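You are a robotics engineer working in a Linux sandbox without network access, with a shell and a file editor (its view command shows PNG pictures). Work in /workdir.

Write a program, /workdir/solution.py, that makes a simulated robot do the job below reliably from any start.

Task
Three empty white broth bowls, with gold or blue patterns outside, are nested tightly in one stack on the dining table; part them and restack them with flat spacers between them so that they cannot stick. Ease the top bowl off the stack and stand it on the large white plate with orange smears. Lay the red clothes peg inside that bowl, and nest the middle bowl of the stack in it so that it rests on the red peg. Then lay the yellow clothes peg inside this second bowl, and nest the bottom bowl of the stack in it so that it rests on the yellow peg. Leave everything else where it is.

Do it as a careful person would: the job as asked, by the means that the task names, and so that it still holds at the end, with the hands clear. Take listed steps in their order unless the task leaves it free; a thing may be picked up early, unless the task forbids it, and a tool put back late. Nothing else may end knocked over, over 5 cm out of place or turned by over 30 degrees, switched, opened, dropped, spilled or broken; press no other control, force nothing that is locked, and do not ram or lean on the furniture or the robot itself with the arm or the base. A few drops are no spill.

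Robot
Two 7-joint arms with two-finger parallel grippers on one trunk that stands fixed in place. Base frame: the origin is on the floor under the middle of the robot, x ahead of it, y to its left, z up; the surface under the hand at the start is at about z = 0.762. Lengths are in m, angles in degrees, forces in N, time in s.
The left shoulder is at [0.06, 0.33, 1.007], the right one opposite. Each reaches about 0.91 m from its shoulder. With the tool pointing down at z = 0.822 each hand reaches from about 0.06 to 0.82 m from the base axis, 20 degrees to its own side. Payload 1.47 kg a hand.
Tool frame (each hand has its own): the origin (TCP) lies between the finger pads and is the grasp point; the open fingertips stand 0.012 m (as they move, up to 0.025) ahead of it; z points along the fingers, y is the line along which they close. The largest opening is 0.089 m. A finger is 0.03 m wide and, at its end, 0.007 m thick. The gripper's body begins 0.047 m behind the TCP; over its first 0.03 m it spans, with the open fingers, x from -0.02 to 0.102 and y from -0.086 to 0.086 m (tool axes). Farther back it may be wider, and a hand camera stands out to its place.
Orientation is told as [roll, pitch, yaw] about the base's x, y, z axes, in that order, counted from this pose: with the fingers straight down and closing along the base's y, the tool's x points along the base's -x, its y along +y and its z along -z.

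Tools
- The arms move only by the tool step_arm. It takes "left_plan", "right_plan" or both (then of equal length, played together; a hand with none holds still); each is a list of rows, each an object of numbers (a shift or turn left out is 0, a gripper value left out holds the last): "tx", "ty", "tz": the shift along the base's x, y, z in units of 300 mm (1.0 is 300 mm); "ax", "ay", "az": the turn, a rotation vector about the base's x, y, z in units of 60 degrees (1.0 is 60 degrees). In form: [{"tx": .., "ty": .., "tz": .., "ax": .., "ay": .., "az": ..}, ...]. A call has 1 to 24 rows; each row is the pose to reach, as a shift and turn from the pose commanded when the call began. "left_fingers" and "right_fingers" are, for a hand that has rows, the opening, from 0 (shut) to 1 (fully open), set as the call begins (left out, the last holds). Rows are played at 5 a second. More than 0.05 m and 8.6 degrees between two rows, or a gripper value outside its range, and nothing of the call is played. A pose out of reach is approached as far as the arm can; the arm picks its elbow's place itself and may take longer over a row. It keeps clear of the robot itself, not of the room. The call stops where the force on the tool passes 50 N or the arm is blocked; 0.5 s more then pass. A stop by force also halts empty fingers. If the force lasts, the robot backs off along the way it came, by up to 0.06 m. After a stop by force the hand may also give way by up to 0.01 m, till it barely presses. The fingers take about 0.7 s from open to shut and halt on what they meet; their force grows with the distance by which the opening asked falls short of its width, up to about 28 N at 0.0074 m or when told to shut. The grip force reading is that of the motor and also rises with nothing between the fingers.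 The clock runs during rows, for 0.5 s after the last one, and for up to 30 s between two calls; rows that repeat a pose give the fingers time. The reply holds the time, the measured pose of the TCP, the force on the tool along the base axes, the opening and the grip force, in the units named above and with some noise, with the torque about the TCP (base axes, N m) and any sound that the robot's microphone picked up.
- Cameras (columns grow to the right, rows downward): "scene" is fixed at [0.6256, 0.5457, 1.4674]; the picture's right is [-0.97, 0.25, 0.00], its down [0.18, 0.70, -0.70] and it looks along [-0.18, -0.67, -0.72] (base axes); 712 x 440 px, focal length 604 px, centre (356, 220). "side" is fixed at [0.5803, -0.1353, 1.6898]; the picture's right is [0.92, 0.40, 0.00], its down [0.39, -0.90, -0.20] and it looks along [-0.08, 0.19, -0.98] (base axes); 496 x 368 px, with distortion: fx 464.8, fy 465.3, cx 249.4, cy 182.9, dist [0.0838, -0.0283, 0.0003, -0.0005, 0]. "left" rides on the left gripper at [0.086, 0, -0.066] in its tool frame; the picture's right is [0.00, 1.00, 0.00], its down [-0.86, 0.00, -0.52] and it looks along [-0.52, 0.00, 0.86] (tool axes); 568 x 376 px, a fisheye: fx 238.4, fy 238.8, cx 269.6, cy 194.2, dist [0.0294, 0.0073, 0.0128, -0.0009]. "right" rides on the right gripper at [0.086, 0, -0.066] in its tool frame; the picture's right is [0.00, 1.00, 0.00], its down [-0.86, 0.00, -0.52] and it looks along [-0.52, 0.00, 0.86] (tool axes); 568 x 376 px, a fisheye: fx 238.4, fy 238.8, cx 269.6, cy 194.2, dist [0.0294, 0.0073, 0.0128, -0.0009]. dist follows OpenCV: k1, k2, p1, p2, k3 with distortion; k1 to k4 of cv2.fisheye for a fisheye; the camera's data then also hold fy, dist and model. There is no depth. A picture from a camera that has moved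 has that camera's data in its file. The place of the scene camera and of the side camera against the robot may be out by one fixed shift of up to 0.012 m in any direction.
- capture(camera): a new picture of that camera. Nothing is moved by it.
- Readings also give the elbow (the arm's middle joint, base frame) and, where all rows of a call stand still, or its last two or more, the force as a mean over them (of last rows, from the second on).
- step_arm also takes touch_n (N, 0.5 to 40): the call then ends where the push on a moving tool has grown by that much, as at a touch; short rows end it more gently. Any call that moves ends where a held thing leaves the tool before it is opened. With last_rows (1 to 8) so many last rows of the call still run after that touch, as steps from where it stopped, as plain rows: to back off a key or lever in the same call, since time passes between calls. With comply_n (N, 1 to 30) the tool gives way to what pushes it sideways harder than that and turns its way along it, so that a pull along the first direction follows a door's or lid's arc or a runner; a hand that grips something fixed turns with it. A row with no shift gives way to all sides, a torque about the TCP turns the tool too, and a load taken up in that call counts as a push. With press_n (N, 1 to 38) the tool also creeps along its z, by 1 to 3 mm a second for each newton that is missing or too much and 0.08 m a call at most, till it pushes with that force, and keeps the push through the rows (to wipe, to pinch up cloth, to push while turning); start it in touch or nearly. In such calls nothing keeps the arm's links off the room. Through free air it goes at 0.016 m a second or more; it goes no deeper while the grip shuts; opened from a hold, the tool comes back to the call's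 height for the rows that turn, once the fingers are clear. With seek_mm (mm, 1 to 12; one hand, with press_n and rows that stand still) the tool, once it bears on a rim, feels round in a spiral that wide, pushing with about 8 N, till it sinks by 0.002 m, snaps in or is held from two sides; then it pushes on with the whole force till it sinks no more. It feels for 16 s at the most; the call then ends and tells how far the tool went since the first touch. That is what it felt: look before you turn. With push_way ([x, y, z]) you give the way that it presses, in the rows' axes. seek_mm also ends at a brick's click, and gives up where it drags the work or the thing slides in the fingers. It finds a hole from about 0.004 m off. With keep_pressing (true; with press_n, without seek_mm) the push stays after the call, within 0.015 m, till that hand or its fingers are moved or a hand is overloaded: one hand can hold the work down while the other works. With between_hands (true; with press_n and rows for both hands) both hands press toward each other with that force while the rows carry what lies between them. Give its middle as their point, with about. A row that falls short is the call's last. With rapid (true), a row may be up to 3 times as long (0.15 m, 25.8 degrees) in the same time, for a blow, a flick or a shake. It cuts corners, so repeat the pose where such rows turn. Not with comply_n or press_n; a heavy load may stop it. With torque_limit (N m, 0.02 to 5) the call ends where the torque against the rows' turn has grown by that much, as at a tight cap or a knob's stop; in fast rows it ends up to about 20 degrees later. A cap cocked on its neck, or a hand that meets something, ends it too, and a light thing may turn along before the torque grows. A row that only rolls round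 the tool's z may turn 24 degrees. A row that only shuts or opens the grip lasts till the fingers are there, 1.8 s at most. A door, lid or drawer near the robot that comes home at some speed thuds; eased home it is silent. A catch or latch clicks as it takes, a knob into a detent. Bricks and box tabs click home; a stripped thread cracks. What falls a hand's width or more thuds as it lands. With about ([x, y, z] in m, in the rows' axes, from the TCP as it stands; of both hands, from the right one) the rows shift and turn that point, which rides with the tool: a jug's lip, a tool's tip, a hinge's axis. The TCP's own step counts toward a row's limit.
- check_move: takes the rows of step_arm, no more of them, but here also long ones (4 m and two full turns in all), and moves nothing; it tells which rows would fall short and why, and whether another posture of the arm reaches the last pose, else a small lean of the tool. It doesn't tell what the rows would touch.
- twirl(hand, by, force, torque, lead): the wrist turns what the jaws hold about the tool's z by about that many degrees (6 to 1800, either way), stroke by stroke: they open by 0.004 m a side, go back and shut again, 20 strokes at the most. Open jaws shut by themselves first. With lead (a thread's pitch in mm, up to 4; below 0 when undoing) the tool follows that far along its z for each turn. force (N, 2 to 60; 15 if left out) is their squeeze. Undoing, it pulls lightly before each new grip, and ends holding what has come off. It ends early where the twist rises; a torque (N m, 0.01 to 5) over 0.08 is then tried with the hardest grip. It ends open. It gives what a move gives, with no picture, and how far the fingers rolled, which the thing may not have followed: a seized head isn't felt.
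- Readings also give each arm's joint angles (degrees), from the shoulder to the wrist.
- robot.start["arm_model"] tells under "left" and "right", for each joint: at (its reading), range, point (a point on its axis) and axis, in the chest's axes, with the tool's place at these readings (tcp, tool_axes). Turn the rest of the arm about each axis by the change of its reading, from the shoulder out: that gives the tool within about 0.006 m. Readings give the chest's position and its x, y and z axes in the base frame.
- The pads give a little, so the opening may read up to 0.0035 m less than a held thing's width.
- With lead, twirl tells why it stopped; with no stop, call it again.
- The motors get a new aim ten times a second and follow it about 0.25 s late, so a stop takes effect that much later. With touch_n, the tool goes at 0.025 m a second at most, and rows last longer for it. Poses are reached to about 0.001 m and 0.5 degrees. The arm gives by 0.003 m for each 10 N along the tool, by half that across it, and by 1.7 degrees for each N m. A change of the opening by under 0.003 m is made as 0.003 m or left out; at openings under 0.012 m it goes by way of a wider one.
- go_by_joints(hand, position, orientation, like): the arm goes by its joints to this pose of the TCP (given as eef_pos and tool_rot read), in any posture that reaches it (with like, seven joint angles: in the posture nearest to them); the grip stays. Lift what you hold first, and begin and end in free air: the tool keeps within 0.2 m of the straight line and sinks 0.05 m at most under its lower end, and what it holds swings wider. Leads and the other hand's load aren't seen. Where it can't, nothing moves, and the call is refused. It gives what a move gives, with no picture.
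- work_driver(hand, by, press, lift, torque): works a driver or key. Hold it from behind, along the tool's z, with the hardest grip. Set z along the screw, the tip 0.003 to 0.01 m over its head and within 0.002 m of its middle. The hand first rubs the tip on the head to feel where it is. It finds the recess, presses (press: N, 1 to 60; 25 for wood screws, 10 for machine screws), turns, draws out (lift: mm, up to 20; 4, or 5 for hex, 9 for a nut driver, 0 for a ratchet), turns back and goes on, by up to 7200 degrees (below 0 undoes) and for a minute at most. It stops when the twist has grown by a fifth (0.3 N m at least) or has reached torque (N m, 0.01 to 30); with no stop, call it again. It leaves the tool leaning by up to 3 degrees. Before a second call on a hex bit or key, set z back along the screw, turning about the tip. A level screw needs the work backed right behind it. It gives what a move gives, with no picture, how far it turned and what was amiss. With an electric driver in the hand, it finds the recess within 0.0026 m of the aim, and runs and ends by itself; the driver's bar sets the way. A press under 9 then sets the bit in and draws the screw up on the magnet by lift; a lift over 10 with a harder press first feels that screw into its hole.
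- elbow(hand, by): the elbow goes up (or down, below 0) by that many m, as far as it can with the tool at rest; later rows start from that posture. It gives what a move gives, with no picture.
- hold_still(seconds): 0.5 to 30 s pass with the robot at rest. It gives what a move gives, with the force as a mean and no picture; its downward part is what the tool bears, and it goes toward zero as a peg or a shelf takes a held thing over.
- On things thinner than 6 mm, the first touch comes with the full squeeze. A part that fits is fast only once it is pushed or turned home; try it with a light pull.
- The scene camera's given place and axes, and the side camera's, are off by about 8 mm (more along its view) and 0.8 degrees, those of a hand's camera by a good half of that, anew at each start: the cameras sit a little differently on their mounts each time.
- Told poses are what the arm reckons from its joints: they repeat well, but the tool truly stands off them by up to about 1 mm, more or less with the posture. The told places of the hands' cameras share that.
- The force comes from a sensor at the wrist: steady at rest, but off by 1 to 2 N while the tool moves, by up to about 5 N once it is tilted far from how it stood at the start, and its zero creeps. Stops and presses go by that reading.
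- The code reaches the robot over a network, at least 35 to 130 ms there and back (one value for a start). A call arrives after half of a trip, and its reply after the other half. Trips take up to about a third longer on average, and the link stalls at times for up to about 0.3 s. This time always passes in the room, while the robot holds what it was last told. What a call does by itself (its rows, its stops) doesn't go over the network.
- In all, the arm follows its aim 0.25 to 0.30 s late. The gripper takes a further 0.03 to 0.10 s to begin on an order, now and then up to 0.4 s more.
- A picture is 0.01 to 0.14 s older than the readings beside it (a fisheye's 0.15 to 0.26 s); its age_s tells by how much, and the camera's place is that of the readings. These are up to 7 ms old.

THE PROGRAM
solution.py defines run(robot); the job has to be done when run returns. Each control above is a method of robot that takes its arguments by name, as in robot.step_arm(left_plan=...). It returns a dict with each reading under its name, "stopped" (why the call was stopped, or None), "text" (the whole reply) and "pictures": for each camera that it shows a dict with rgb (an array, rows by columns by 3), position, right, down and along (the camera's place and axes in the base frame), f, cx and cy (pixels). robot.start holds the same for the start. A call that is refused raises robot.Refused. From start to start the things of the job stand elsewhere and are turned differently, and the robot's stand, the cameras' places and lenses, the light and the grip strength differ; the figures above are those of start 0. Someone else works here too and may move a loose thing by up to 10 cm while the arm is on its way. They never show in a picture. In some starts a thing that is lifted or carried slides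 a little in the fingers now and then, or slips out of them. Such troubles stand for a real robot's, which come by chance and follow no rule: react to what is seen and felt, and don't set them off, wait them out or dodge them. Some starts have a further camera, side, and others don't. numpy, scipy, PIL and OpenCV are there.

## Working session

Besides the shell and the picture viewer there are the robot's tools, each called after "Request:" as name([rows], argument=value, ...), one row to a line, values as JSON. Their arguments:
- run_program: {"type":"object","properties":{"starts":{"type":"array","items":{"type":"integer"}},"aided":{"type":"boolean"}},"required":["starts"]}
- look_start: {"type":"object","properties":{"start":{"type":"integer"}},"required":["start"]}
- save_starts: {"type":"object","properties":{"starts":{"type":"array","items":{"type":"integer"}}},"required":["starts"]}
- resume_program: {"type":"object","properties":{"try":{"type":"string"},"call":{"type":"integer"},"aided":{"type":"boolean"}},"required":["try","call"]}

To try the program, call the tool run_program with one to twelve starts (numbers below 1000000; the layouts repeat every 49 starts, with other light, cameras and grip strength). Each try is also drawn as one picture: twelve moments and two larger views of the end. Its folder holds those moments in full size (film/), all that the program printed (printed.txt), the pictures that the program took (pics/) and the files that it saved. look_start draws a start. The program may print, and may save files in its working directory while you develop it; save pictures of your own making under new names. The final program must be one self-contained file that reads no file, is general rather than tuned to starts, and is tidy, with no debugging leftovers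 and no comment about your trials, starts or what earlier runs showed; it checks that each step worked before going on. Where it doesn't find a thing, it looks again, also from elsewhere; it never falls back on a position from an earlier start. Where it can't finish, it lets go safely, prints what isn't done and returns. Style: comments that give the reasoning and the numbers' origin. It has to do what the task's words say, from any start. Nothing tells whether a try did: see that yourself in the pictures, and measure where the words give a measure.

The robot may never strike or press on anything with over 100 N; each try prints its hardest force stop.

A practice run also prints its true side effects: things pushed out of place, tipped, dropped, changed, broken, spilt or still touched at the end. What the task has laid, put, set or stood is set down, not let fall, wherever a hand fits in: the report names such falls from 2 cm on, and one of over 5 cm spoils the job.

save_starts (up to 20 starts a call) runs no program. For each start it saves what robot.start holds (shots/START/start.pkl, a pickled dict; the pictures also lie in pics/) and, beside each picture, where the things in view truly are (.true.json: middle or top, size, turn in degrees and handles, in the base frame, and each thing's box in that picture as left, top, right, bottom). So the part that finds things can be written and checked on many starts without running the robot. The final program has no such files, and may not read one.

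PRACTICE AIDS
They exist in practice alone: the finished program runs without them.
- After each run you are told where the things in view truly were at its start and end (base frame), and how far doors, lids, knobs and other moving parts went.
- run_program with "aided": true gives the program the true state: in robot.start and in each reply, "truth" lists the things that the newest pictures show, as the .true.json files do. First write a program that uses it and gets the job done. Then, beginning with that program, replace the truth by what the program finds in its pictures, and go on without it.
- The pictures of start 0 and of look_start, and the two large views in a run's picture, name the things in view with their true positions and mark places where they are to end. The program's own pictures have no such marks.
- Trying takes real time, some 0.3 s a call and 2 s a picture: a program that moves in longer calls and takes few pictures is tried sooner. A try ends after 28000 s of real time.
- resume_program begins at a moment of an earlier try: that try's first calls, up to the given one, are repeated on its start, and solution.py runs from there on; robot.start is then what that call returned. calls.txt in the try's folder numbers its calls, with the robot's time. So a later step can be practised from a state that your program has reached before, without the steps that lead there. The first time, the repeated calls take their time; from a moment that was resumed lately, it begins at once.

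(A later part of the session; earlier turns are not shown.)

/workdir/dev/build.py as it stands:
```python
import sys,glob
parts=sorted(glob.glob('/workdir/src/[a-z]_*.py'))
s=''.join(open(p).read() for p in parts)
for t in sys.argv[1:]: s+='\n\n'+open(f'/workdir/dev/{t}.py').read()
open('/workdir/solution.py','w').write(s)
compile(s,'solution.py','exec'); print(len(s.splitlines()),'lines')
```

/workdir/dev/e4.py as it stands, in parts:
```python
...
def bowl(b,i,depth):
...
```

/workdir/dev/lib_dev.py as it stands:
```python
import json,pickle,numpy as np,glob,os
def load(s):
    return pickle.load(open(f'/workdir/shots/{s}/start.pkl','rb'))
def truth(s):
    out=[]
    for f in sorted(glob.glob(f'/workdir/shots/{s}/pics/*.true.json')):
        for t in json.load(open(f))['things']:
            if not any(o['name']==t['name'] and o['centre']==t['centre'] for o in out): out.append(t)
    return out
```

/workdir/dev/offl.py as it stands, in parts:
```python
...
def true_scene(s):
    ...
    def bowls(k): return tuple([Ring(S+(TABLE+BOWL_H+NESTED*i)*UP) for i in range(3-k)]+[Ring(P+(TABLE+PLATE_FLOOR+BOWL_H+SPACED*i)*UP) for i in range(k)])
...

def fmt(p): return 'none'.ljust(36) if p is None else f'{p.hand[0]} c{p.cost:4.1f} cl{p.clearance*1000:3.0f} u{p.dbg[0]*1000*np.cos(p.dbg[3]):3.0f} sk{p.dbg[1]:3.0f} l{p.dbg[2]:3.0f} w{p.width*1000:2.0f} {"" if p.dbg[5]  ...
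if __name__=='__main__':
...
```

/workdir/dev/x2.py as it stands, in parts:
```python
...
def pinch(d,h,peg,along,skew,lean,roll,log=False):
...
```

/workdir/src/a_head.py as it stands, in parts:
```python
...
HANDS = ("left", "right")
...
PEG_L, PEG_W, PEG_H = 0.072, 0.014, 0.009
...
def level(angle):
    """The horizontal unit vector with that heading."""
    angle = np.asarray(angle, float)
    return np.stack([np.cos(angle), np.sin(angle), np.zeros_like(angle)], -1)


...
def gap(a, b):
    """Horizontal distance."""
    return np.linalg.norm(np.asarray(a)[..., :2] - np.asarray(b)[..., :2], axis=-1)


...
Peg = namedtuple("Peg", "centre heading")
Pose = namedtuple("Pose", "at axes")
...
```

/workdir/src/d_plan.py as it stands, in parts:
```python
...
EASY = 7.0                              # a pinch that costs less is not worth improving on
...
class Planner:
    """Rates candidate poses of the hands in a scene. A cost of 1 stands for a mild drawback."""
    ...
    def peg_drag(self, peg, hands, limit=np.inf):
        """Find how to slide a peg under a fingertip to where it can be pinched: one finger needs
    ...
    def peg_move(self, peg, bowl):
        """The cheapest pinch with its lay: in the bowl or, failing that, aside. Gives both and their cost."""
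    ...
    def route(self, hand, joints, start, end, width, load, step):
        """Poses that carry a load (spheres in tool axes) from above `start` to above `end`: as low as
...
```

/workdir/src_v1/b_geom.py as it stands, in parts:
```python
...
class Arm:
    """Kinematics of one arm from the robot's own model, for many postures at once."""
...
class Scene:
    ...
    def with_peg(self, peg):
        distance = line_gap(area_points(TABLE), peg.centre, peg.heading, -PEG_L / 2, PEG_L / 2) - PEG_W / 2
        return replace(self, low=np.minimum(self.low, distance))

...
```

```bash
cd /workdir && python - <<'EOF'
s=open('dev/offl.py').read()
s=s[:s.index('def fmt(p)')]+'''def ln(p): return np.degrees(np.arccos(-p.axes[2,2]))
def fmt(p): return 'none' if p is None else f'{p.hand[0]} c{p.cost:.1f} cl{p.clearance*1000:.0f} l{ln(p):.0f} w{p.width*1000:.0f}'
def peg_story(arms,sc,peg):
    pl=Planner(arms,sc); line=''; bowl=sc.bowls[-1]
    for k in range(8):
        p,q=pl.peg_move(peg,bowl)
        if not p or p.cost>EASY:
            r=pl.peg_drag(peg,HANDS,p.cost if p else np.inf)
            if r:
                peg=Peg(peg.centre+r[1],peg.heading); line+=f' drag({fmt(r[0])} {np.rint(r[1][:2]*1000).astype(int)})'; continue
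        if not p: return line+' STUCK'
        L=p.point+(np.linspace(-0.5,0.5,7)*PEG_L-p.hold.ahead)[:,None]*level(p.hold.heading)
        r=pl.route(p.hand,p.joints,Pose(p.at,p.axes),Pose(q.at,q.axes),PEG_W,((L-p.at)@p.axes,np.full(7,0.008)),0.025)
        into=gap(q.point,bowl.centre)<0.01
        line+=f' pinch({fmt(p)}) '+('in' if into else 'aside')+f'(c{q.cost:.1f} cl{q.clearance*1000:.0f} '+(f'z{r[0].at[2]:.2f}' if r else 'NOROUTE')+')'
        if into: return line
        peg=Peg(q.point,np.arctan2(q.axes[1,1],q.axes[0,1])+np.pi/2)
    return line+' ENDLESS'
if __name__=='__main__':
  for s in (map(int,sys.argv[1:]) if sys.argv[1:] else range(49)):
    st=load(s); arms={h:Arm(st,h) for h in HANDS}; sc,pegs,bowls=true_scene(s)
    t=time.time()
    print(s,'R',peg_story(arms,replace(sc,bowls=bowls(1)).with_peg(pegs[1]),pegs[0]),'| Y',peg_story(arms,replace(sc,bowls=bowls(2)),pegs[1]),f'{time.time()-t:.0f}s',flush=True)
'''
open('dev/offl.py','w').write(s)
EOF
(python dev/offl.py $(seq 0 2 48) > /tmp/o0.txt 2>&1 &  python dev/offl.py $(seq 1 2 47) > /tmp/o1.txt 2>&1; wait); sort -n /tmp/o0.txt /tmp/o1.txt | cut -c1-330
```

```text
0 R  pinch(l c2.8 cl13 l12 w52) in(c0.5 cl14 z0.88) | Y  pinch(r c0.2 cl24 l4 w40) in(c0.1 cl16 z0.91) 3s
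1 R  pinch(l c5.4 cl17 l56 w48) aside(c4.8 cl21 z0.90) pinch(l c0.3 cl18 l8 w48) in(c0.1 cl16 z0.89) | Y  pinch(l c0.2 cl24 l4 w40) in(c0.2 cl16 z0.91) 4s
2 R  pinch(l c1.2 cl18 l28 w44) in(c0.6 cl17 z0.89) | Y  pinch(l c0.2 cl24 l4 w40) in(c0.2 cl16 z0.91) 2s
3 R  pinch(l c1.0 cl15 l8 w40) in(c0.1 cl16 z0.88) | Y  pinch(l c1.1 cl16 l8 w36) in(c0.6 cl18 z0.91) 2s
4 R  drag(l c9.9 cl4 l52 w89 [  0 -15]) drag(l c10.1 cl4 l52 w0 [-45 -45]) drag(l c1.1 cl16 l44 w50 [-45 -30]) pinch(r c4.2 cl20 l44 w48) aside(c3.1 cl20 z0.83) pinch(r c0.3 cl18 l8 w36) in(c0.1 cl16 z0.89) | Y  pinch(l c0.2 cl24 l4 w40) in(c0.2 cl16 z0.91) 80s
5 R  drag(l c2.6 cl14 l60 w0 [  0 -30]) drag(l c7.9 cl5 l52 w0 [-30 -45]) drag(l c1.0 cl15 l36 w0 [-30 -15]) pinch(r c5.6 cl15 l48 w32) aside(c3.2 cl24 z0.83) pinch(r c0.3 cl23 l16 w36) in(c0.1 cl16 z0.89) | Y  pinch(r c0.6 cl16 l12 w48) in(c0.3 cl15 z0.91) 81s
6 R  pinch(l c3.6 cl10 l16 w36) in(c0.6 cl17 z0.89) | Y  pinch(l c0.1 cl18 l4 w36) in(c0.1 cl16 z0.91) 2s
7 R  pinch(l c2.9 cl15 l24 w44) in(c0.8 cl15 z0.89) | Y  pinch(l c0.7 cl18 l12 w40) in(c0.6 cl18 z0.91) 3s
8 R  pinch(l c2.0 cl15 l28 w40) in(c1.2 cl14 z0.89) | Y  pinch(l c0.2 cl24 l4 w40) in(c0.2 cl16 z0.91) 2s
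9 R  pinch(r c4.3 cl15 l44 w60) aside(c3.2 cl19 z0.83) pinch(r c0.3 cl17 l8 w36) in(c0.1 cl16 z0.89) | Y  pinch(l c0.2 cl24 l4 w40) in(c0.2 cl16 z0.91) 6s
10 R  drag(l c1.0 cl17 l52 w0 [-30  30]) pinch(l c5.6 cl14 l60 w36) aside(c4.9 cl22 z0.91) pinch(l c0.9 cl17 l16 w44) in(c0.6 cl17 z0.89) | Y  pinch(l c0.2 cl20 l8 w40) in(c0.1 cl16 z0.91) 19s
11 R  drag(l c0.5 cl18 l28 w89 [ 15 -15]) pinch(l c6.2 cl10 l40 w40) in(c2.9 cl10 z0.89) | Y  pinch(r c0.2 cl24 l4 w40) in(c0.1 cl16 z0.91) 22s
12 R  pinch(r c5.3 cl14 l48 w72) aside(c3.0 cl22 z0.83) pinch(r c0.3 cl17 l8 w36) in(c0.1 cl16 z0.89) | Y  pinch(r c0.5 cl19 l8 w52) in(c0.1 cl16 z0.91) 5s
13 R  pinch(l c3.3 cl11 l12 w28) in(c0.0 cl17 z0.88) | Y  pinch(r c0.2 cl24 l4 w40) in(c0.1 cl16 z0.91) 2s
14 R  drag(l c0.7 cl22 l52 w0 [15 15]) pinch(l c4.0 cl17 l40 w48) in(c2.1 cl12 z0.91) | Y  pinch(l c0.1 cl18 l4 w36) in(c0.1 cl16 z0.91) 16s
15 R  pinch(l c1.8 cl20 l24 w64) in(c0.3 cl15 z0.90) | Y  pinch(l c0.2 cl19 l12 w36) in(c0.1 cl17 z0.91) 2s
16 R  drag(l c1.5 cl16 l56 w50 [  0 -30]) drag(l c2.5 cl19 l64 w89 [  0 -15]) drag(l c2.4 cl14 l40 w89 [-15 -60]) pinch(l c6.6 cl11 l48 w52) aside(c3.4 cl23 z0.83) pinch(l c1.1 cl19 l28 w36) in(c0.8 cl16 z0.89) | Y  pinch(l c0.2 cl20 l8 w40) in(c0.1 cl16 z0.91) 75s
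17 R  pinch(l c3.8 cl17 l44 w52) aside(c3.4 cl14 z0.81) pinch(l c1.0 cl22 l24 w44) in(c0.6 cl17 z0.90) | Y  pinch(l c0.2 cl20 l4 w36) in(c0.1 cl16 z0.91) 4s
18 R  pinch(l c1.9 cl16 l32 w40) in(c0.9 cl15 z0.90) | Y  pinch(l c0.2 cl19 l12 w36) in(c0.1 cl17 z0.91) 2s
19 R  drag(l c0.6 cl17 l40 w0 [-15  15]) pinch(l c6.8 cl13 l60 w60) aside(c4.9 cl19 z0.90) pinch(l c0.5 cl19 l8 w52) in(c0.1 cl16 z0.89) | Y  pinch(l c0.2 cl20 l8 w40) in(c0.1 cl16 z0.91) 14s
20 R  drag(l c4.0 cl11 l44 w89 [  0 -15]) drag(l c4.2 cl10 l56 w89 [-15 -45]) drag(l c0.6 cl16 l40 w0 [-15 -30]) pinch(l c5.1 cl9 l32 w48) in(c0.8 cl15 z0.89) | Y  pinch(l c0.2 cl17 l4 w36) in(c0.1 cl16 z0.91) 46s
21 R  pinch(l c6.2 cl11 l24 w28) in(c5.1 cl9 z0.89) | Y  pinch(l c0.2 cl24 l4 w40) in(c0.2 cl16 z0.91) 2s
22 R  drag(l c0.3 cl22 l32 w0 [ 0 15]) pinch(l c5.5 cl16 l48 w56) in(c3.7 cl12 z0.89) | Y  drag(l c0.0 cl24 l4 w0 [-15   0]) drag(l c0.0 cl24 l4 w0 [  0 -15]) drag(l c0.0 cl24 l4 w0 [-15   0]) drag(l c0.0 cl19 l4 w0 [  0 -15]) drag(r c0.0 cl18 l4 w0 [  0 -15]) pinch(l c0.4 cl19 l12 w36) in(c0.3 cl15 z0.91) 29s
23 R  pinch(l c5.2 cl12 l60 w40) aside(c5.8 cl17 z0.89) pinch(l c1.1 cl16 l20 w40) in(c0.7 cl16 z0.90) | Y  pinch(l c0.2 cl19 l12 w36) in(c0.1 cl17 z0.91) 7s
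24 R  pinch(l c4.0 cl22 l56 w56) aside(c4.8 cl17 z0.89) pinch(l c0.6 cl18 l8 w40) in(c0.4 cl15 z0.89) | Y  pinch(l c0.2 cl24 l4 w40) in(c0.2 cl16 z0.91) 3s
25 R  drag(l c5.1 cl9 l40 w89 [  0 -15]) drag(l c4.0 cl9 l52 w0 [-15 -30]) drag(l c1.6 cl15 l48 w50 [-15 -45]) pinch(l c3.6 cl17 l48 w52) aside(c3.6 cl17 z0.89) pinch(l c0.2 cl18 l4 w40) in(c0.1 cl16 z0.88) | Y  pinch(l c0.2 cl19 l8 w40) in(c0.1 cl16 z0.91) 65s
26 R  drag(l c0.6 cl24 l40 w0 [ 0 15]) pinch(l c5.8 cl15 l60 w44) aside(c4.3 cl18 z0.87) pinch(r c0.2 cl24 l8 w40) in(c0.1 cl16 z0.88) | Y  pinch(r c0.2 cl24 l4 w40) in(c0.1 cl16 z0.91) 17s
27 R  drag(l c2.9 cl14 l60 w0 [-15  15]) drag(l c2.5 cl13 l64 w0 [-15   0]) drag(l c2.2 cl16 l64 w0 [  0 -15]) drag(l c4.9 cl11 l64 w89 [  0 -15]) drag(l c5.0 cl9 l56 w89 [-45 -60]) drag(l c0.4 cl18 l40 w0 [-15 -15]) pinch(l c5.2 cl17 l48 w56) aside(c4.4 cl20 z0.89) pinch(l c0.3 cl17 l4 w40) in(c0.1 cl16 z0.88) | Y  pinch(l c0.1
28 R  pinch(l c1.7 cl17 l28 w56) in(c0.8 cl16 z0.89) | Y  pinch(l c3.8 cl13 l8 w36) in(c1.1 cl14 z0.90) 2s
29 R  pinch(l c4.8 cl16 l56 w36) aside(c4.9 cl16 z0.91) pinch(l c0.3 cl19 l8 w48) in(c0.1 cl16 z0.89) | Y  pinch(l c0.2 cl20 l8 w40) in(c0.1 cl16 z0.91) 3s
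30 R  drag(l c0.7 cl17 l40 w0 [-15 -30]) pinch(l c6.1 cl14 l48 w56) aside(c3.8 cl20 z0.89) pinch(r c0.4 cl18 l4 w40) in(c0.4 cl15 z0.88) | Y  pinch(l c0.2 cl24 l4 w40) in(c0.2 cl16 z0.91) 18s
31 R  pinch(l c6.8 cl7 l24 w64) in(c0.3 cl15 z0.89) | Y  pinch(r c0.2 cl24 l4 w40) in(c0.1 cl16 z0.91) 2s
32 R  drag(l c1.4 cl20 l56 w0 [ 0 30]) pinch(l c6.2 cl13 l64 w36) aside(c5.2 cl17 z0.90) pinch(r c0.5 cl18 l4 w48) in(c0.6 cl15 z0.89) | Y  pinch(l c0.2 cl24 l4 w40) in(c0.2 cl16 z0.91) 10s
33 R  pinch(l c5.0 cl14 l28 w28) aside(c2.3 cl24 z0.81) pinch(l c0.2 cl18 l8 w36) in(c0.1 cl16 z0.88) | Y  pinch(l c0.2 cl20 l8 w40) in(c0.1 cl16 z0.91) 4s
34 R  pinch(l c2.7 cl12 l20 w60) in(c0.6 cl17 z0.89) | Y  pinch(l c0.2 cl20 l4 w40) in(c0.1 cl16 z0.91) 1s
35 R  drag(l c0.6 cl17 l44 w0 [-15  15]) pinch(l c6.4 cl14 l60 w56) aside(c6.3 cl15 z0.90) pinch(l c1.0 cl15 l4 w60) in(c0.1 cl16 z0.89) | Y  pinch(l c0.1 cl24 l4 w36) in(c0.1 cl16 z0.91) 8s
36 R  pinch(l c0.9 cl19 l24 w40) in(c0.6 cl17 z0.89) | Y  pinch(l c0.2 cl20 l8 w40) in(c0.1 cl16 z0.91) 1s
37 R  pinch(r c3.7 cl18 l48 w40) aside(c2.3 cl18 z0.81) pinch(l c1.0 cl18 l12 w60) in(c0.0 cl17 z0.88) | Y  pinch(r c0.2 cl24 l4 w36) in(c0.1 cl16 z0.91) 4s
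38 R  drag(l c5.2 cl9 l44 w89 [  0 -60]) pinch(l c5.9 cl11 l52 w32) aside(c4.3 cl22 z0.88) pinch(l c0.7 cl21 l12 w40) in(c0.6 cl18 z0.89) | Y  pinch(l c0.2 cl20 l8 w40) in(c0.1 cl16 z0.91) 16s
39 R  drag(l c2.5 cl14 l44 w89 [  0 -30]) drag(l c1.6 cl14 l48 w89 [-15 -45]) drag(l c0.6 cl19 l36 w50 [-30 -30]) pinch(l c5.4 cl8 l24 w56) in(c0.3 cl15 z0.89) | Y  pinch(l c0.2 cl20 l8 w40) in(c0.1 cl16 z0.91) 65s
40 R  pinch(l c3.7 cl16 l56 w44) aside(c4.8 cl23 z0.88) pinch(l c1.1 cl15 l16 w36) in(c0.6 cl17 z0.89) | Y  pinch(l c0.2 cl19 l12 w36) in(c0.1 cl17 z0.91) 3s
41 R  pinch(l c0.6 cl21 l8 w40) in(c0.5 cl14 z0.88) | Y  pinch(l c1.4 cl16 l12 w60) in(c0.6 cl18 z0.91) 2s
42 R  pinch(l c3.6 cl10 l16 w36) in(c0.6 cl17 z0.89) | Y  pinch(l c4.8 cl14 l8 w28) in(c4.0 cl9 z0.91) 2s
43 R  drag(l c6.8 cl7 l44 w50 [  0 -15]) drag(l c5.3 cl8 l44 w89 [  0 -15]) drag(l c3.9 cl12 l56 w50 [-45 -45]) drag(l c0.4 cl17 l40 w0 [-15 -30]) pinch(l c3.6 cl14 l32 w72) in(c0.9 cl15 z0.89) | Y  pinch(r c1.2 cl18 l12 w72) in(c0.3 cl15 z0.91) 67s
44 R  pinch(l c4.6 cl16 l52 w72) aside(c3.8 cl16 z0.83) pinch(r c0.1 cl24 l4 w36) in(c0.1 cl16 z0.88) | Y  pinch(r c0.2 cl24 l4 w40) in(c0.1 cl16 z0.91) 4s
45 R  pinch(l c1.0 cl15 l20 w40) in(c0.2 cl16 z0.89) | Y  pinch(l c0.2 cl18 l8 w36) in(c0.1 cl16 z0.91) 2s
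46 R  drag(l c6.7 cl6 l60 w0 [-15 -30]) drag(l c1.6 cl14 l44 w0 [-30 -30]) drag(l c0.3 cl18 l36 w0 [-15 -15]) pinch(r c4.3 cl18 l48 w44) aside(c3.1 cl22 z0.83) pinch(r c0.3 cl18 l8 w36) in(c0.1 cl16 z0.89) | Y  pinch(l c1.1 cl16 l8 w40) in(c0.6 cl18 z0.91) 54s
47 R  pinch(l c0.1 cl24 l4 w36) in(c0.1 cl16 z0.88) | Y  pinch(r c0.1 cl24 l4 w36) in(c0.1 cl16 z0.91) 2s
48 R  pinch(l c5.5 cl8 l12 w60) in(c0.7 cl16 z0.89) | Y  pinch(l c0.2 cl24 l4 w40) in(c0.2 cl16 z0.91) 2s
```

```bash
cd /workdir && python dev/build.py dbg
```

```text
1712 lines
```

Request:
run_program(starts=[4,22,47,13], aided=true)

```text
start 4: the program ran to its end; ended at 1056 s after 513 calls; force stops 0; side effects: none; picture: runs/014_start4/film.png
truly, at the start (base frame, m): broth bowl middle [0.59, -0.12, 0.821], turned -90.0 degrees; plate middle [0.61, 0.105, 0.771], turned -90.0 degrees; clothes peg middle [0.921, 0.188, 0.766], turned -32.0 degrees; broth bowl middle [0.59, -0.12, 0.81], turned -90.0 degrees; clothes peg middle [0.48, 0.01, 0.766], turned -90.0 degrees; broth bowl middle [0.59, -0.12, 0.798], turned -90.0 degrees; remote power button middle [0.586, -0.28, 0.781], slid to -0.0 (shut 0.0, open 0.002); remote channel button middle [0.605, -0.316, 0.781], slid to -0.0 (shut 0.0, open 0.002); remote control middle [0.615, -0.335, 0.77], turned 28.0 degrees; remote number one button middle [0.62, -0.348, 0.781], slid to -0.0 (shut 0.0, open 0.002); remote number two button middle [0.63, -0.367, 0.781], slid to -0.0 (shut 0.0, open 0.002); remote number three button middle [0.639, -0.386, 0.781], slid to -0.0 (shut 0.0, open 0.002); mug middle [0.753, 0.207, 0.815], turned -80.0 degrees; saucer middle [0.735, -0.035, 0.771], turned -90.0 degrees; teaspoon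 middle [0.78, -0.119, 0.765], turned -20.0 degrees
truly, at the end (base frame, m): broth bowl middle [0.612, 0.105, 0.802], turned -90.0 degrees; plate middle [0.61, 0.105, 0.771], turned -90.0 degrees; clothes peg middle [0.614, 0.105, 0.784], turned -153.0 degrees; broth bowl middle [0.611, 0.104, 0.825], turned -90.0 degrees; clothes peg middle [0.611, 0.105, 0.806], turned -78.0 degrees; broth bowl middle [0.645, -0.177, 0.798], turned -89.0 degrees; remote channel button middle [0.605, -0.316, 0.781], slid to -0.0 (shut 0.0, open 0.002); remote number one button middle [0.62, -0.348, 0.781], slid to -0.0 (shut 0.0, open 0.002); remote number two button middle [0.63, -0.367, 0.781], slid to -0.0 (shut 0.0, open 0.002); remote number three button middle [0.639, -0.386, 0.781], slid to -0.0 (shut 0.0, open 0.002); remote control middle [0.615, -0.335, 0.77], turned 28.0 degrees; mug middle [0.753, 0.206, 0.815], turned -80.0 degrees
truly, parts that move: remote power button slides from 0 (shut) to 2 (open) mm: -0 at the start, -0 to -0 on the way, -0 at the end; remote channel button slides from 0 (shut) to 2 (open) mm: -0 at the start, -0 to -0 on the way, -0 at the end; remote number one button slides from 0 (shut) to 2 (open) mm: -0 at the start, -0 to -0 on the way, -0 at the end; remote number two button slides from 0 (shut) to 2 (open) mm: -0 at the start, -0 to -0 on the way, -0 at the end; remote number three button slides from 0 (shut) to 2 (open) mm: -0 at the start, -0 to -0 on the way, -0 at the end
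While trying to lay the red peg in the first bowl: the left hand didn't get where it was sent (stopped in row 3 (left hand): the force on the tool changed by as much as was asked; the commanded pose now lies on the row's line, as far along as the tool got).
While trying to lay the red peg in the first bowl: the left hand didn't get where it was sent (stopped in row 3 (left hand): the force on the tool changed by as much as was asked; the commanded pose now lies on the row's line, as far along as the tool got).
While trying to nest the bottom bowl on the yellow peg: the bowl is no longer where it was seen.
While trying to nest the bottom bowl on the yellow peg: the bowl is no longer where it was seen.
While trying to nest the bottom bowl on the yellow peg: the bowl is no longer where it was seen.
While trying to nest the bottom bowl on the yellow peg: the bowl is no longer where it was seen.
While trying to nest the bottom bowl on the yellow peg: the bowl is no longer where it was seen.
Not done: nest the bottom bowl on the yellow peg.

start 22: the program ran to its end; ended at 551 s after 308 calls; force stops 0; side effects: none; picture: runs/014_start22/film.png
truly, at the start (base frame, m): broth bowl middle [0.545, -0.148, 0.821], turned -135.0 degrees; plate middle [0.718, -0.003, 0.771], turned -135.0 degrees; clothes peg middle [0.838, 0.076, 0.766], turned -99.0 degrees; broth bowl middle [0.545, -0.148, 0.81], turned -135.0 degrees; clothes peg middle [0.559, 0.021, 0.766], turned -135.0 degrees; broth bowl middle [0.545, -0.148, 0.798], turned -135.0 degrees; remote power button middle [0.428, -0.259, 0.781], slid to -0.0 (shut 0.0, open 0.002); remote channel button middle [0.417, -0.297, 0.781], slid to -0.0 (shut 0.0, open 0.002); remote number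 one button middle [0.404, -0.331, 0.781], slid to -0.0 (shut 0.0, open 0.002); remote number two button middle [0.398, -0.351, 0.781], slid to -0.0 (shut 0.0, open 0.002); remote control middle [0.41, -0.318, 0.77], turned -17.0 degrees; remote number three button middle [0.392, -0.371, 0.781], slid to -0.0 (shut 0.0, open 0.002); teaspoon middle [0.68, -0.282, 0.765], turned -65.0 degrees
truly, at the end (base frame, m): broth bowl middle [0.719, -0.003, 0.802], turned -138.0 degrees; plate middle [0.718, -0.003, 0.771], turned -135.0 degrees; clothes peg middle [0.718, -0.002, 0.784], turned -98.0 degrees; broth bowl middle [0.552, -0.146, 0.81], turned -144.0 degrees; clothes peg middle [0.559, 0.021, 0.766], turned -135.0 degrees; broth bowl middle [0.553, -0.146, 0.798], turned -144.0 degrees; remote number one button middle [0.404, -0.331, 0.781], slid to -0.0 (shut 0.0, open 0.002); remote number two button middle [0.398, -0.351, 0.781], slid to -0.0 (shut 0.0, open 0.002); remote number three button middle [0.392, -0.371, 0.781], slid to -0.0 (shut 0.0, open 0.002); remote channel button middle [0.417, -0.297, 0.781], slid to -0.0 (shut 0.0, open 0.002); remote control middle [0.41, -0.318, 0.77], turned -17.0 degrees; remote power button middle [0.428, -0.259, 0.781], slid to -0.0 (shut 0.0, open 0.002); teaspoon middle [0.68, -0.282, 0.765], turned -65.0 degrees; saucer middle [0.707, -0.191, 0.771], turned -135.0 degrees
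truly, parts that move: remote power button slides from 0 (shut) to 2 (open) mm: -0 at the start, -0 to -0 on the way, -0 at the end; remote channel button slides from 0 (shut) to 2 (open) mm: -0 at the start, -0 to -0 on the way, -0 at the end; remote number one button slides from 0 (shut) to 2 (open) mm: -0 at the start, -0 to -0 on the way, -0 at the end; remote number two button slides from 0 (shut) to 2 (open) mm: -0 at the start, -0 to -0 on the way, -0 at the end; remote number three button slides from 0 (shut) to 2 (open) mm: -0 at the start, -0 to -0 on the way, -0 at the end
While trying to nest the middle bowl on the red peg: the fingers didn't shut on one rim.
While trying to nest the middle bowl on the red peg: the fingers didn't shut on one rim.
While trying to nest the middle bowl on the red peg: the fingers didn't shut on one rim.
While trying to nest the middle bowl on the red peg: the fingers didn't shut on one rim.
While trying to nest the middle bowl on the red peg: the fingers didn't shut on one rim.
Not done: nest the middle bowl on the red peg; lay the yellow peg in the second bowl; nest the bottom bowl on the yellow peg.

start 47: the program ran to its end; ended at 256 s after 167 calls; force stops 0; side effects: none; picture: runs/014_start47/film.png
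truly, at the start (base frame, m): broth bowl middle [0.39, -0.12, 0.821], turned -90.0 degrees; plate middle [0.41, 0.105, 0.771], turned -90.0 degrees; clothes peg middle [0.688, 0.172, 0.766], turned -87.0 degrees; broth bowl middle [0.39, -0.12, 0.81], turned -90.0 degrees; clothes peg middle [0.28, 0.01, 0.766], turned -90.0 degrees; broth bowl middle [0.39, -0.12, 0.798], turned -90.0 degrees; remote power button middle [0.386, -0.28, 0.781], slid to -0.0 (shut 0.0, open 0.002); remote channel button middle [0.405, -0.316, 0.781], slid to -0.0 (shut 0.0, open 0.002); remote number one button middle [0.42, -0.348, 0.781], slid to -0.0 (shut 0.0, open 0.002); remote control middle [0.415, -0.335, 0.77], turned 28.0 degrees; remote number two button middle [0.43, -0.367, 0.781], slid to -0.0 (shut 0.0, open 0.002); remote number three button middle [0.439, -0.385, 0.781], slid to -0.0 (shut 0.0, open 0.002); teaspoon middle [0.58, -0.119, 0.765], turned -20.0 degrees; mug middle [0.553, 0.207, 0.815], turned -80.0 degrees; saucer middle [0.535, -0.035, 0.771], turned -90.0 degrees
truly, at the end (base frame, m): broth bowl middle [0.391, -0.119, 0.821], turned -93.0 degrees; plate middle [0.41, 0.105, 0.771], turned -90.0 degrees; clothes peg middle [0.688, 0.172, 0.766], turned -87.0 degrees; broth bowl middle [0.391, -0.119, 0.81], turned -93.0 degrees; clothes peg middle [0.28, 0.01, 0.766], turned -90.0 degrees; broth bowl middle [0.391, -0.119, 0.798], turned -92.0 degrees; remote number three button middle [0.439, -0.385, 0.781], slid to -0.0 (shut 0.0, open 0.002); remote number two button middle [0.43, -0.367, 0.781], slid to -0.0 (shut 0.0, open 0.002); remote number one button middle [0.42, -0.348, 0.781], slid to -0.0 (shut 0.0, open 0.002); mug middle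 [0.553, 0.207, 0.815], turned -80.0 degrees; remote channel button middle [0.405, -0.316, 0.781], slid to -0.0 (shut 0.0, open 0.002); remote control middle [0.415, -0.335, 0.77], turned 28.0 degrees; remote power button middle [0.386, -0.28, 0.781], slid to -0.0 (shut 0.0, open 0.002); teaspoon middle [0.58, -0.119, 0.765], turned -20.0 degrees; tea bowl middle [0.82, 0.27, 0.789], turned -90.0 degrees
truly, parts that move: remote power button slides from 0 (shut) to 2 (open) mm: -0 at the start, -0 to -0 on the way, -0 at the end; remote channel button slides from 0 (shut) to 2 (open) mm: -0 at the start, -0 to -0 on the way, -0 at the end; remote number one button slides from 0 (shut) to 2 (open) mm: -0 at the start, -0 to -0 on the way, -0 at the end; remote number two button slides from 0 (shut) to 2 (open) mm: -0 at the start, -0 to -0 on the way, -0 at the end; remote number three button slides from 0 (shut) to 2 (open) mm: -0 at the start, -0 to -0 on the way, -0 at the end
While trying to stand the top bowl on the plate: the fingers didn't shut on one rim.
While trying to stand the top bowl on the plate: the fingers didn't shut on one rim.
While trying to stand the top bowl on the plate: the fingers didn't shut on one rim.
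While trying to stand the top bowl on the plate: the fingers didn't shut on one rim.
While trying to stand the top bowl on the plate: the fingers didn't shut on one rim.
Not done: stand the top bowl on the plate; lay the red peg in the first bowl; nest the middle bowl on the red peg; lay the yellow peg in the second bowl; nest the bottom bowl on the yellow peg.

start 13: the program ran to its end; ended at 587 s after 349 calls; force stops 0; side effects: none; picture: runs/014_start13/film.png
truly, at the start (base frame, m): broth bowl middle [0.54, -0.12, 0.821], turned -90.0 degrees; plate middle [0.56, 0.105, 0.771], turned -90.0 degrees; clothes peg middle [0.714, 0.078, 0.766], turned 65.0 degrees; broth bowl middle [0.54, -0.12, 0.81], turned -90.0 degrees; clothes peg middle [0.43, 0.01, 0.766], turned -90.0 degrees; broth bowl middle [0.54, -0.12, 0.798], turned -90.0 degrees; mug middle [0.703, 0.207, 0.815], turned -80.0 degrees; remote power button middle [0.536, -0.28, 0.781], slid to -0.0 (shut 0.0, open 0.002); saucer middle [0.685, -0.035, 0.771], turned -90.0 degrees; remote channel button middle [0.555, -0.316, 0.781], slid to -0.0 (shut 0.0, open 0.002); remote number one button middle [0.57, -0.348, 0.781], slid to -0.0 (shut 0.0, open 0.002); remote control middle [0.565, -0.335, 0.77], turned 28.0 degrees; remote number two button middle [0.58, -0.367, 0.781], slid to -0.0 (shut 0.0, open 0.002); remote number three button middle [0.59, -0.385, 0.781], slid to -0.0 (shut 0.0, open 0.002)
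truly, at the end (base frame, m): broth bowl middle [0.562, 0.106, 0.802], turned -90.0 degrees; plate middle [0.56, 0.105, 0.771], turned -90.0 degrees; clothes peg middle [0.562, 0.106, 0.784], turned 66.0 degrees; broth bowl middle [0.564, 0.107, 0.825], turned -90.0 degrees; clothes peg middle [0.567, 0.108, 0.805], turned -67.0 degrees; broth bowl middle [0.565, 0.11, 0.845], turned -89.0 degrees; remote number one button middle [0.57, -0.348, 0.781], slid to -0.0 (shut 0.0, open 0.002); remote channel button middle [0.555, -0.316, 0.781], slid to -0.0 (shut 0.0, open 0.002); remote number two button middle [0.58, -0.367, 0.781], slid to -0.0 (shut 0.0, open 0.002); remote number three button middle [0.59, -0.385, 0.781], slid to -0.0 (shut 0.0, open 0.002); remote power button middle [0.536, -0.28, 0.781], slid to -0.0 (shut 0.0, open 0.002); remote control middle [0.565, -0.335, 0.77], turned 28.0 degrees; mug middle [0.703, 0.207, 0.815], turned -80.0 degrees
truly, parts that move: remote power button slides from 0 (shut) to 2 (open) mm: -0 at the start, -0 to -0 on the way, -0 at the end; remote channel button slides from 0 (shut) to 2 (open) mm: -0 at the start, -0 to -0 on the way, -0 at the end; remote number one button slides from 0 (shut) to 2 (open) mm: -0 at the start, -0 to -0 on the way, -0 at the end; remote number two button slides from 0 (shut) to 2 (open) mm: -0 at the start, -0 to -0 on the way, -0 at the end; remote number three button slides from 0 (shut) to 2 (open) mm: -0 at the start, -0 to -0 on the way, -0 at the end
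While trying to stand the top bowl on the plate: the bowl is no longer where it was seen.
While trying to stand the top bowl on the plate: the bowl is no longer where it was seen.
While trying to stand the top bowl on the plate: the bowl is no longer where it was seen.
While trying to nest the bottom bowl on the yellow peg: the bowl is no longer where it was seen.
Done: the three bowls stand on the plate with a peg between each pair.
```

```bash
cd /workdir; tail -qn1 runs/014_*/log.txt | cut -c1-250
```

```text
 587 END 590s real B[562,106,802]t0 B[564,107,825]t2 B[565,110,845]t5 P[562,106,784]h156t2 P[567,108,805]h23t5 L[560,105,771] M[703,207,815]
 550 END 536s real B[719,-3,802]t0 B[552,-146,810]t1 B[553,-146,798]t0 P[718,-2,784]h172t2 P[559,21,766]h135t0 L[718,-3,771] 
1056 END 1392s real B[612,105,802]t0 B[611,104,825]t3 B[645,-177,798]t0 P[614,105,784]h117t3 P[611,105,806]h12t2 L[610,105,771] M[753,206,815]
 256 END 252s real B[391,-119,821]t1 B[391,-119,810]t0 B[391,-119,798]t0 P[688,172,766]h3t0 P[280,10,766]h0t0 L[410,105,771] M[553,207,815]
```

```bash
cd /workdir; echo 47; cut -c1-170 runs/014_start47/log.txt | head -22; echo 22; cut -c1-170 runs/014_start22/log.txt | head -60
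```

```text
47
  25 SCENE #0+6 e[-0.7,0.2,0.6]t0.6/0 e[560.3,-80.5,-0.1]t0.7/0 plate e[-0.3,0.3,0.5]t0.0/0 mug [548,225] 280 | B[390,-120,821]t0 B[390,-120,810]t0 B[390,-120,798]t0 P[68
       red e[-2.4,0.0,0.5] -0 [1.07, 0.96, 0.87]
       yellow e[-7.0,0.2,0.5] -0 [0.75, 0.74]
  25 MOVE BOWL step 0
       plan r c0.8 cl24 lean20 w27 at[411,-198,873] -75.0 (np.int64(1), 0.009)
  43   fit #6 e[-0.6,0.2,-0.0]t0.3/0 s0.75 v0.89
  47   fit #7 e[-1.0,0.2,-0.5]t0.9/0 s0.75 v0.88
  52 TROUBLE the fingers didn't shut on one rim | B[391,-120,821]t1 B[391,-119,810]t0 B[391,-120,798]t0 P[688,172,766]h3t0 P[280,10,766]h0t0 L[410,105,771] M[553,207,815]
  77 SCENE #8+6 e[-0.7,0.5,0.8]t1.0/1 e[559.3,-80.6,-0.1]t0.7/0 plate e[-0.3,0.1,0.5]t0.0/0 mug [548,224] 280 | B[391,-120,821]t1 B[391,-119,810]t0 B[391,-120,798]t0 P[68
       red e[-2.4,0.0,0.5] -0 [1.07, 0.92, 0.85]
       yellow e[-7.0,-0.1,0.5] -1 [0.76, 0.73]
  77 MOVE BOWL step 0
       plan r c0.8 cl24 lean20 w27 at[412,-198,873] -75.0 (np.int64(1), 0.009)
  92   fit #14 e[-1.3,1.4,-0.9]t1.2/1 s0.77 v0.89
  96   fit #15 e[-0.7,0.8,-0.3]t1.2/1 s0.75 v0.87
 101 TROUBLE the fingers didn't shut on one rim | B[391,-119,821]t1 B[391,-119,810]t0 B[391,-119,798]t0 P[688,172,766]h3t0 P[280,10,766]h0t0 L[410,105,771] M[553,207,815]
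 128 SCENE #16+6 e[-0.3,-0.2,1.0]t1.1/1 e[559.3,-81.5,-0.1]t0.6/0 plate e[-0.3,0.1,0.5]t0.0/0 mug [548,225] 282 | B[391,-119,821]t1 B[391,-119,810]t0 B[391,-119,798]t0 P[
       red e[-2.4,-0.0,0.5] -0 [1.06, 0.89, 0.83]
       yellow e[-7.0,-0.1,0.5] -0 [0.77, 0.74]
 128 MOVE BOWL step 0
       plan r c0.8 cl24 lean20 w27 at[413,-198,873] -75.0 (np.int64(1), 0.009)
 144   fit #22 e[-1.1,1.5,-1.5]t1.8/1 s0.71 v0.89
22
  27 SCENE #0+6 e[-1.0,0.1,-1.6]t0.1/0 plate e[-0.2,0.2,0.5]t0.0/0 mug [901,-18] 231 | B[545,-148,821]t0 B[545,-148,810]t0 B[545,-148,798]t0 P[838,76,766]h171t0 P[559,21,
       red e[-1.5,0.7,0.5] 0 [0.99, 0.89, 0.86]
       yellow e[-1.1,1.9,0.5] 0 [0.88, 0.87, 0.76]
  27 MOVE BOWL step 0
       plan r c1.0 cl24 lean20 w27 at[544,-230,871] -90.0 (np.int64(1), 0.009)
  47   fit #6 e[-1.6,2.0,-1.2]t0.7/0 s0.92 v0.89
  51   fit #7 e[-1.6,0.8,-0.5]t0.7/0 s0.83 v0.87
  58   taken w 0.0055 F [-0.2 -0.2 -2. ]
  59   fit #8 e[-0.7,1.2,0.6]t2.2/2 s0.86 v0.77
       to r c0.0 cl24 lean20 w27 at[713,-84,853]
  65   carried z 0.951 w 0.0055 B[719,-4,899]t1 B[547,-147,810]t0 B[547,-147,798]t0 P[838,76,766]h171t0 P[559,21,766]h135t0 L[718,-3,771] M[891,-33,815]
  66   fit #9 e[-1.1,-0.1,0.9]t0.6/1 s0.94 v0.74
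  68   fit #10 e[-0.5,0.4,0.7]t0.1/0 s1.00 v1.41
  73   fit #11 e[-1.3,0.9,-0.3]t0.1/0 s0.97 v0.76
  78   touch -0.6 F [ 0.2 -0.3 -0.9] w 0.0055
 109 SCENE #12+6 e[-0.1,0.4,-1.6]t0.7/0 e[0.7,0.5,-0.6]t0.1/0 plate e[-0.1,0.2,0.5]t0.0/0 mug [901,-18] 231 | B[718,-3,802]t0 B[547,-147,810]t0 B[547,-147,798]t0 P[838,76
       red e[-1.4,0.8,0.5] 1 [0.98, 0.94, 0.91]
       yellow e[-1.1,2.0,0.5] 0 [0.86, 0.84, 0.76]
 109 MOVE PEG step 1
       slide l c0.3 cl24 lean32 w0 at[839,90,797] [0,15,0]
 138   touch -1.5 F [0.  0.1 0.8] w 0.0
 140   slid B[718,-3,802]t0 B[547,-147,810]t0 B[547,-147,798]t0 P[838,89,766]h171t0 P[559,21,766]h135t0 L[718,-3,771] M[891,-33,815]
 169 SCENE #18+6 e[-0.2,0.4,-1.3]t0.6/0 e[0.5,0.4,-0.6]t0.0/0 plate e[-0.2,0.3,0.5]t0.0/0 mug [901,-19] 231 | B[718,-3,802]t0 B[547,-147,810]t0 B[547,-147,798]t0 P[837,89
       red e[-0.5,0.8,0.5] 0 [0.94, 0.91, 0.86]
       yellow e[-1.2,1.8,0.5] -0 [0.84, 0.83, 0.76]
 169 MOVE PEG step 1
       slide l c0.3 cl22 lean32 w0 at[824,84,797] [0,15,0]
 200   touch -1.3 F [-0.1  0.3  1.1] w 0.0
 201   slid B[718,-3,802]t0 B[547,-147,810]t0 B[547,-147,798]t0 P[838,102,766]h171t0 P[559,21,766]h135t0 L[718,-3,771] M[891,-33,815]
 231 SCENE #24+6 e[-0.3,0.3,-1.6]t0.8/0 e[0.5,0.5,-0.8]t0.1/0 plate e[-0.2,0.3,0.5]t0.0/0 mug [901,-18] 231 | B[718,-3,802]t0 B[547,-147,810]t0 B[547,-147,798]t0 P[838,10
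       red e[-0.5,1.1,0.5] 1 [0.94, 0.89, 0.79]
       yellow e[-1.1,1.9,0.5] -0 [0.84, 0.82, 0.76]
 231 MOVE PEG step 1
       pinch l c3.0 cl12 lean32 w36 at[848,102,791] h352 l32 a14
 255   touch 0.6 F [0.4 0.8 0.7] w 0.0357
 258   taken w 0.0139 B[718,-3,802]t0 B[547,-147,810]t0 B[547,-147,798]t0 P[838,103,767]h172t0 P[559,21,766]h135t0 L[718,-3,771] M[891,-33,815]
       to l c0.9 cl15 lean26 w24 at[730,-4,809]
 262   carried z 0.8868 w 0.0139 B[718,-3,802]t0 B[547,-147,810]t0 B[547,-147,798]t0 P[718,-2,860]h172t3 P[559,21,766]h135t0 L[718,-3,771] M[891,-33,815]
 264   fit #31 e[-0.3,-0.4,-0.5]t0.1/0 s0.95 v1.59
 270   touch 2.0 F [0.1 0.5 0.2] w 0.0139
 300 SCENE #32+6 e[-0.3,0.2,-1.5]t0.6/0 e[-0.2,0.5,-0.7]t0.3/0 plate e[-0.2,0.3,0.5]t0.0/0 mug [901,-18] 231 | B[719,-3,802]t0 B[547,-147,810]t0 B[547,-147,798]t0 P[718,-
       red e[-1.6,1.0,-1.6] 0 [0.97, 0.85, 0.85]
       yellow e[-1.2,1.8,0.5] -0 [0.86, 0.85, 0.75]
 300 MOVE BOWL step 2
       plan r c1.0 cl24 lean20 w27 at[547,-229,860] -90.0 (np.int64(1), 0.009)
 318   fit #38 e[-1.1,1.9,-1.4]t0.9/0 s0.89 v0.89
 322   fit #39 e[-1.1,1.5,-0.6]t1.1/0 s0.82 v0.86
 327 TROUBLE the fingers didn't shut on one rim | B[719,-3,802]t0 B[550,-145,810]t0 B[550,-145,798]t0 P[718,-2,784]h172t2 P[559,21,766]h135t0 L[718,-3,771] 
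 354 SCENE #40+6 e[0.2,0.0,-1.3]t0.3/0 e[-0.1,0.5,-0.7]t0.1/0 plate e[-0.1,0.3,0.5]t0.0/0 mug [901,-18] 231 | B[719,-3,802]t0 B[550,-145,810]t0 B[550,-145,798]t0 P[718,-2
       red e[-1.4,1.0,-1.6] -0 [0.98, 0.86, 0.83]
       yellow e[-1.0,2.0,0.5] 0 [0.86, 0.84, 0.76]
 354 MOVE BOWL step 2
       plan r c1.0 cl24 lean20 w27 at[550,-227,860] -90.0 (np.int64(1), 0.009)
 372   fit #46 e[-0.9,1.8,-1.4]t0.8/0 s0.87 v0.89
 376   fit #47 e[-1.3,2.5,-1.9]t1.3/0 s0.83 v0.86
 381 TROUBLE the fingers didn't shut on one rim | B[719,-3,802]t0 B[552,-145,810]t1 B[553,-145,798]t0 P[718,-2,784]h172t2 P[559,21,766]h135t0 L[718,-3,771] 
 408 SCENE #48+6 e[0.2,0.4,-0.9]t1.1/1 e[-0.1,0.5,-0.8]t0.1/0 plate e[-0.1,0.3,0.5]t0.0/0 mug [901,-19] 231 | B[719,-3,802]t0 B[552,-145,810]t1 B[553,-145,798]t0 P[718,-2
       red e[-1.5,1.1,-1.7] 0 [1.01, 0.87, 0.85]
       yellow e[-1.0,2.0,0.5] 0 [0.87, 0.85, 0.77]
 408 MOVE BOWL step 2
```

```bash
cd /workdir && sed -n 30,42p runs/014_start47/calls.txt | cut -c1-250; echo; cut -c1-200 runs/014_start13/log.txt | grep -v "^       [ry]" | head -50
```

```text
30 48.1 s hold_still
31 49.9 s step_arm
32 51.5 s step_arm
33 53.5 s step_arm
34 55.5 s step_arm
35 56.9 s go_by_joints
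36 59.2 s go_by_joints
37 60.2 s hold_still
38 60.3 s capture
39 62.4 s go_by_joints
40 63.4 s hold_still
41 63.5 s capture
42 65.5 s go_by_joints

  28 SCENE #0+6 e[-0.6,-0.3,-1.4]t0.5/0 plate e[0.2,0.4,0.5]t0.0/0 mug [700,224] 279 | B[540,-120,821]t0 B[540,-120,810]t0 B[540,-120,798]t0 P[714,78,766]h155t0 P[430,10,766]h0t0 L[560,105,771] M[703,
  28 MOVE BOWL step 0
       plan r c1.0 cl24 lean20 w27 at[539,-202,871] -90.0 (np.int64(1), 0.009)
  48   fit #6 e[-1.1,0.3,-0.1]t0.3/0 s0.58 v0.88
  48 TROUBLE the bowl is no longer where it was seen | B[540,-120,821]t0 B[540,-120,810]t0 B[540,-120,798]t0 P[714,78,766]h155t0 P[430,10,766]h0t0 L[560,105,771] M[703,207,815]
  76 SCENE #7+6 e[-0.8,-0.6,-1.3]t0.5/0 plate e[0.2,0.2,0.5]t0.0/0 mug [701,224] 279 | B[540,-120,821]t0 B[540,-120,810]t0 B[540,-120,798]t0 P[714,78,766]h155t0 P[430,10,766]h0t0 L[560,105,771] M[703,
  76 MOVE BOWL step 0
       plan r c1.0 cl24 lean19 w27 at[539,-202,872] -90.0 (np.int64(1), 0.009)
  94   fit #13 e[-1.1,1.4,-0.8]t0.7/0 s0.56 v0.87
  94 TROUBLE the bowl is no longer where it was seen | B[540,-120,821]t0 B[540,-120,810]t0 B[540,-120,798]t0 P[714,78,766]h155t0 P[430,10,766]h0t0 L[560,105,771] M[703,207,815]
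 121 SCENE #14+6 e[-0.8,-0.3,-1.4]t0.4/0 plate e[0.2,0.3,0.5]t0.0/0 mug [700,224] 279 | B[540,-120,821]t0 B[540,-120,810]t0 B[540,-120,798]t0 P[714,78,766]h155t0 P[430,10,766]h0t0 L[560,105,771] M[703
 121 MOVE BOWL step 0
       plan r c1.0 cl24 lean20 w27 at[539,-202,871] -90.0 (np.int64(1), 0.009)
 139   fit #20 e[-1.2,0.5,0.2]t0.5/0 s0.58 v0.88
 139 TROUBLE the bowl is no longer where it was seen | B[540,-120,821]t0 B[540,-120,810]t0 B[540,-120,798]t0 P[714,78,766]h155t0 P[430,10,766]h0t0 L[560,105,771] M[703,207,815]
 165 SCENE #21+6 e[-0.8,-0.4,-1.3]t0.4/0 plate e[0.1,0.3,0.5]t0.0/0 mug [700,224] 279 | B[540,-120,821]t0 B[540,-120,810]t0 B[540,-120,798]t0 P[714,78,766]h155t0 P[430,10,766]h0t0 L[560,105,771] M[703
 165 MOVE BOWL step 0
       plan r c1.0 cl24 lean20 w27 at[539,-202,871] -90.0 (np.int64(1), 0.009)
 181   fit #27 e[-1.0,0.7,-0.1]t0.5/0 s0.61 v0.87
 185   fit #28 e[-1.5,0.5,-0.2]t0.9/0 s0.67 v0.86
 191   taken w 0.0076 F [ 0.   0.2 -3.1]
 192   fit #29 e[-1.7,1.0,-0.3]t1.2/0 s0.79 v0.78
 192   fit #29 e[-1.8,3.9,-1.8]t2.0/0 s0.68 v0.82
       to r c0.0 cl22 lean19 w27 at[562,23,854]
 199   carried z 0.9511 w 0.0076 B[562,105,899]t1 B[540,-120,810]t0 B[540,-120,798]t0 P[714,78,766]h155t0 P[430,10,766]h0t0 L[560,105,771] M[703,207,815]
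 200   fit #30 e[-1.6,-0.4,-0.2]t0.5/1 s0.87 v0.77
 201   fit #31 e[-0.4,0.8,0.4]t0.2/0 s1.00 v1.29
 207   fit #32 e[-1.6,0.2,-0.8]t0.3/1 s0.94 v0.76
 211   touch -1.0 F [-0.2  0.5 -2.1] w 0.0076
 242 SCENE #33+6 e[-0.7,-0.2,-1.5]t0.3/0 e[-0.6,0.4,0.2]t0.8/0 plate e[0.0,0.4,0.5]t0.0/0 mug [701,224] 279 | B[562,106,802]t0 B[540,-120,810]t0 B[540,-120,798]t0 P[714,78,766]h155t0 P[430,10,766]h0t0
 242 MOVE PEG step 1
       pinch l c3.0 cl11 lean12 w28 at[724,73,790] h335 l12 a14
 267   touch 1.0 F [-0.4  0.1  0.7] w 0.0277
 270   taken w 0.0141 B[562,106,802]t0 B[540,-120,810]t0 B[540,-120,798]t0 P[714,78,767]h155t0 P[430,10,766]h0t0 L[560,105,771] M[703,207,815]
       to l c0.1 cl17 lean12 w24 at[571,102,806]
 274   carried z 0.8839 w 0.0141 B[562,106,802]t0 B[540,-120,810]t0 B[540,-120,798]t0 P[559,106,859]h155t0 P[430,10,766]h0t0 L[560,105,771] M[703,207,815]
 276   fit #40 e[-0.7,0.5,0.6]t0.6/0 s0.93 v1.66
 282   touch 3.6 F [ 0.3 -0.2  0.3] w 0.0141
 313 SCENE #41+6 e[-0.8,-0.3,-1.3]t0.3/0 e[-0.9,0.4,0.1]t1.2/0 plate e[-0.1,0.4,0.5]t0.0/0 mug [700,224] 279 | B[562,106,802]t0 B[540,-120,810]t0 B[540,-120,798]t0 P[561,106,784]h156t4 P[430,10,766]h0
 313 MOVE BOWL step 2
       plan r c1.0 cl24 lean20 w27 at[539,-202,860] -90.0 (np.int64(1), 0.009)
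 331   fit #47 e[-1.6,0.9,-0.7]t0.6/0 s0.76 v0.87
 335   fit #48 e[-1.7,0.2,-0.3]t0.8/0 s0.80 v0.86
 342   taken w 0.0076 F [ 0.5  0.2 -3.4]
 343   fit #49 e[-1.4,0.5,-0.0]t0.5/0 s0.87 v0.77
       to r c0.0 cl24 lean20 w27 at[563,24,876]
 349   carried z 0.9406 w 0.0076 B[562,106,802]t0 B[564,106,889]t1 B[539,-120,798]t0 P[561,106,784]h156t4 P[430,10,766]h0t0 L[560,105,771] M[703,207,815]
 350   fit #50 e[-1.8,0.8,-0.4]t0.5/1 s0.90 v0.77
 352   fit #51 e[-1.7,1.0,0.1]t1.1/0 s0.83 v0.99
 356   fit #52 e[-1.3,0.7,-0.8]t0.3/1 s0.94 v0.76
```

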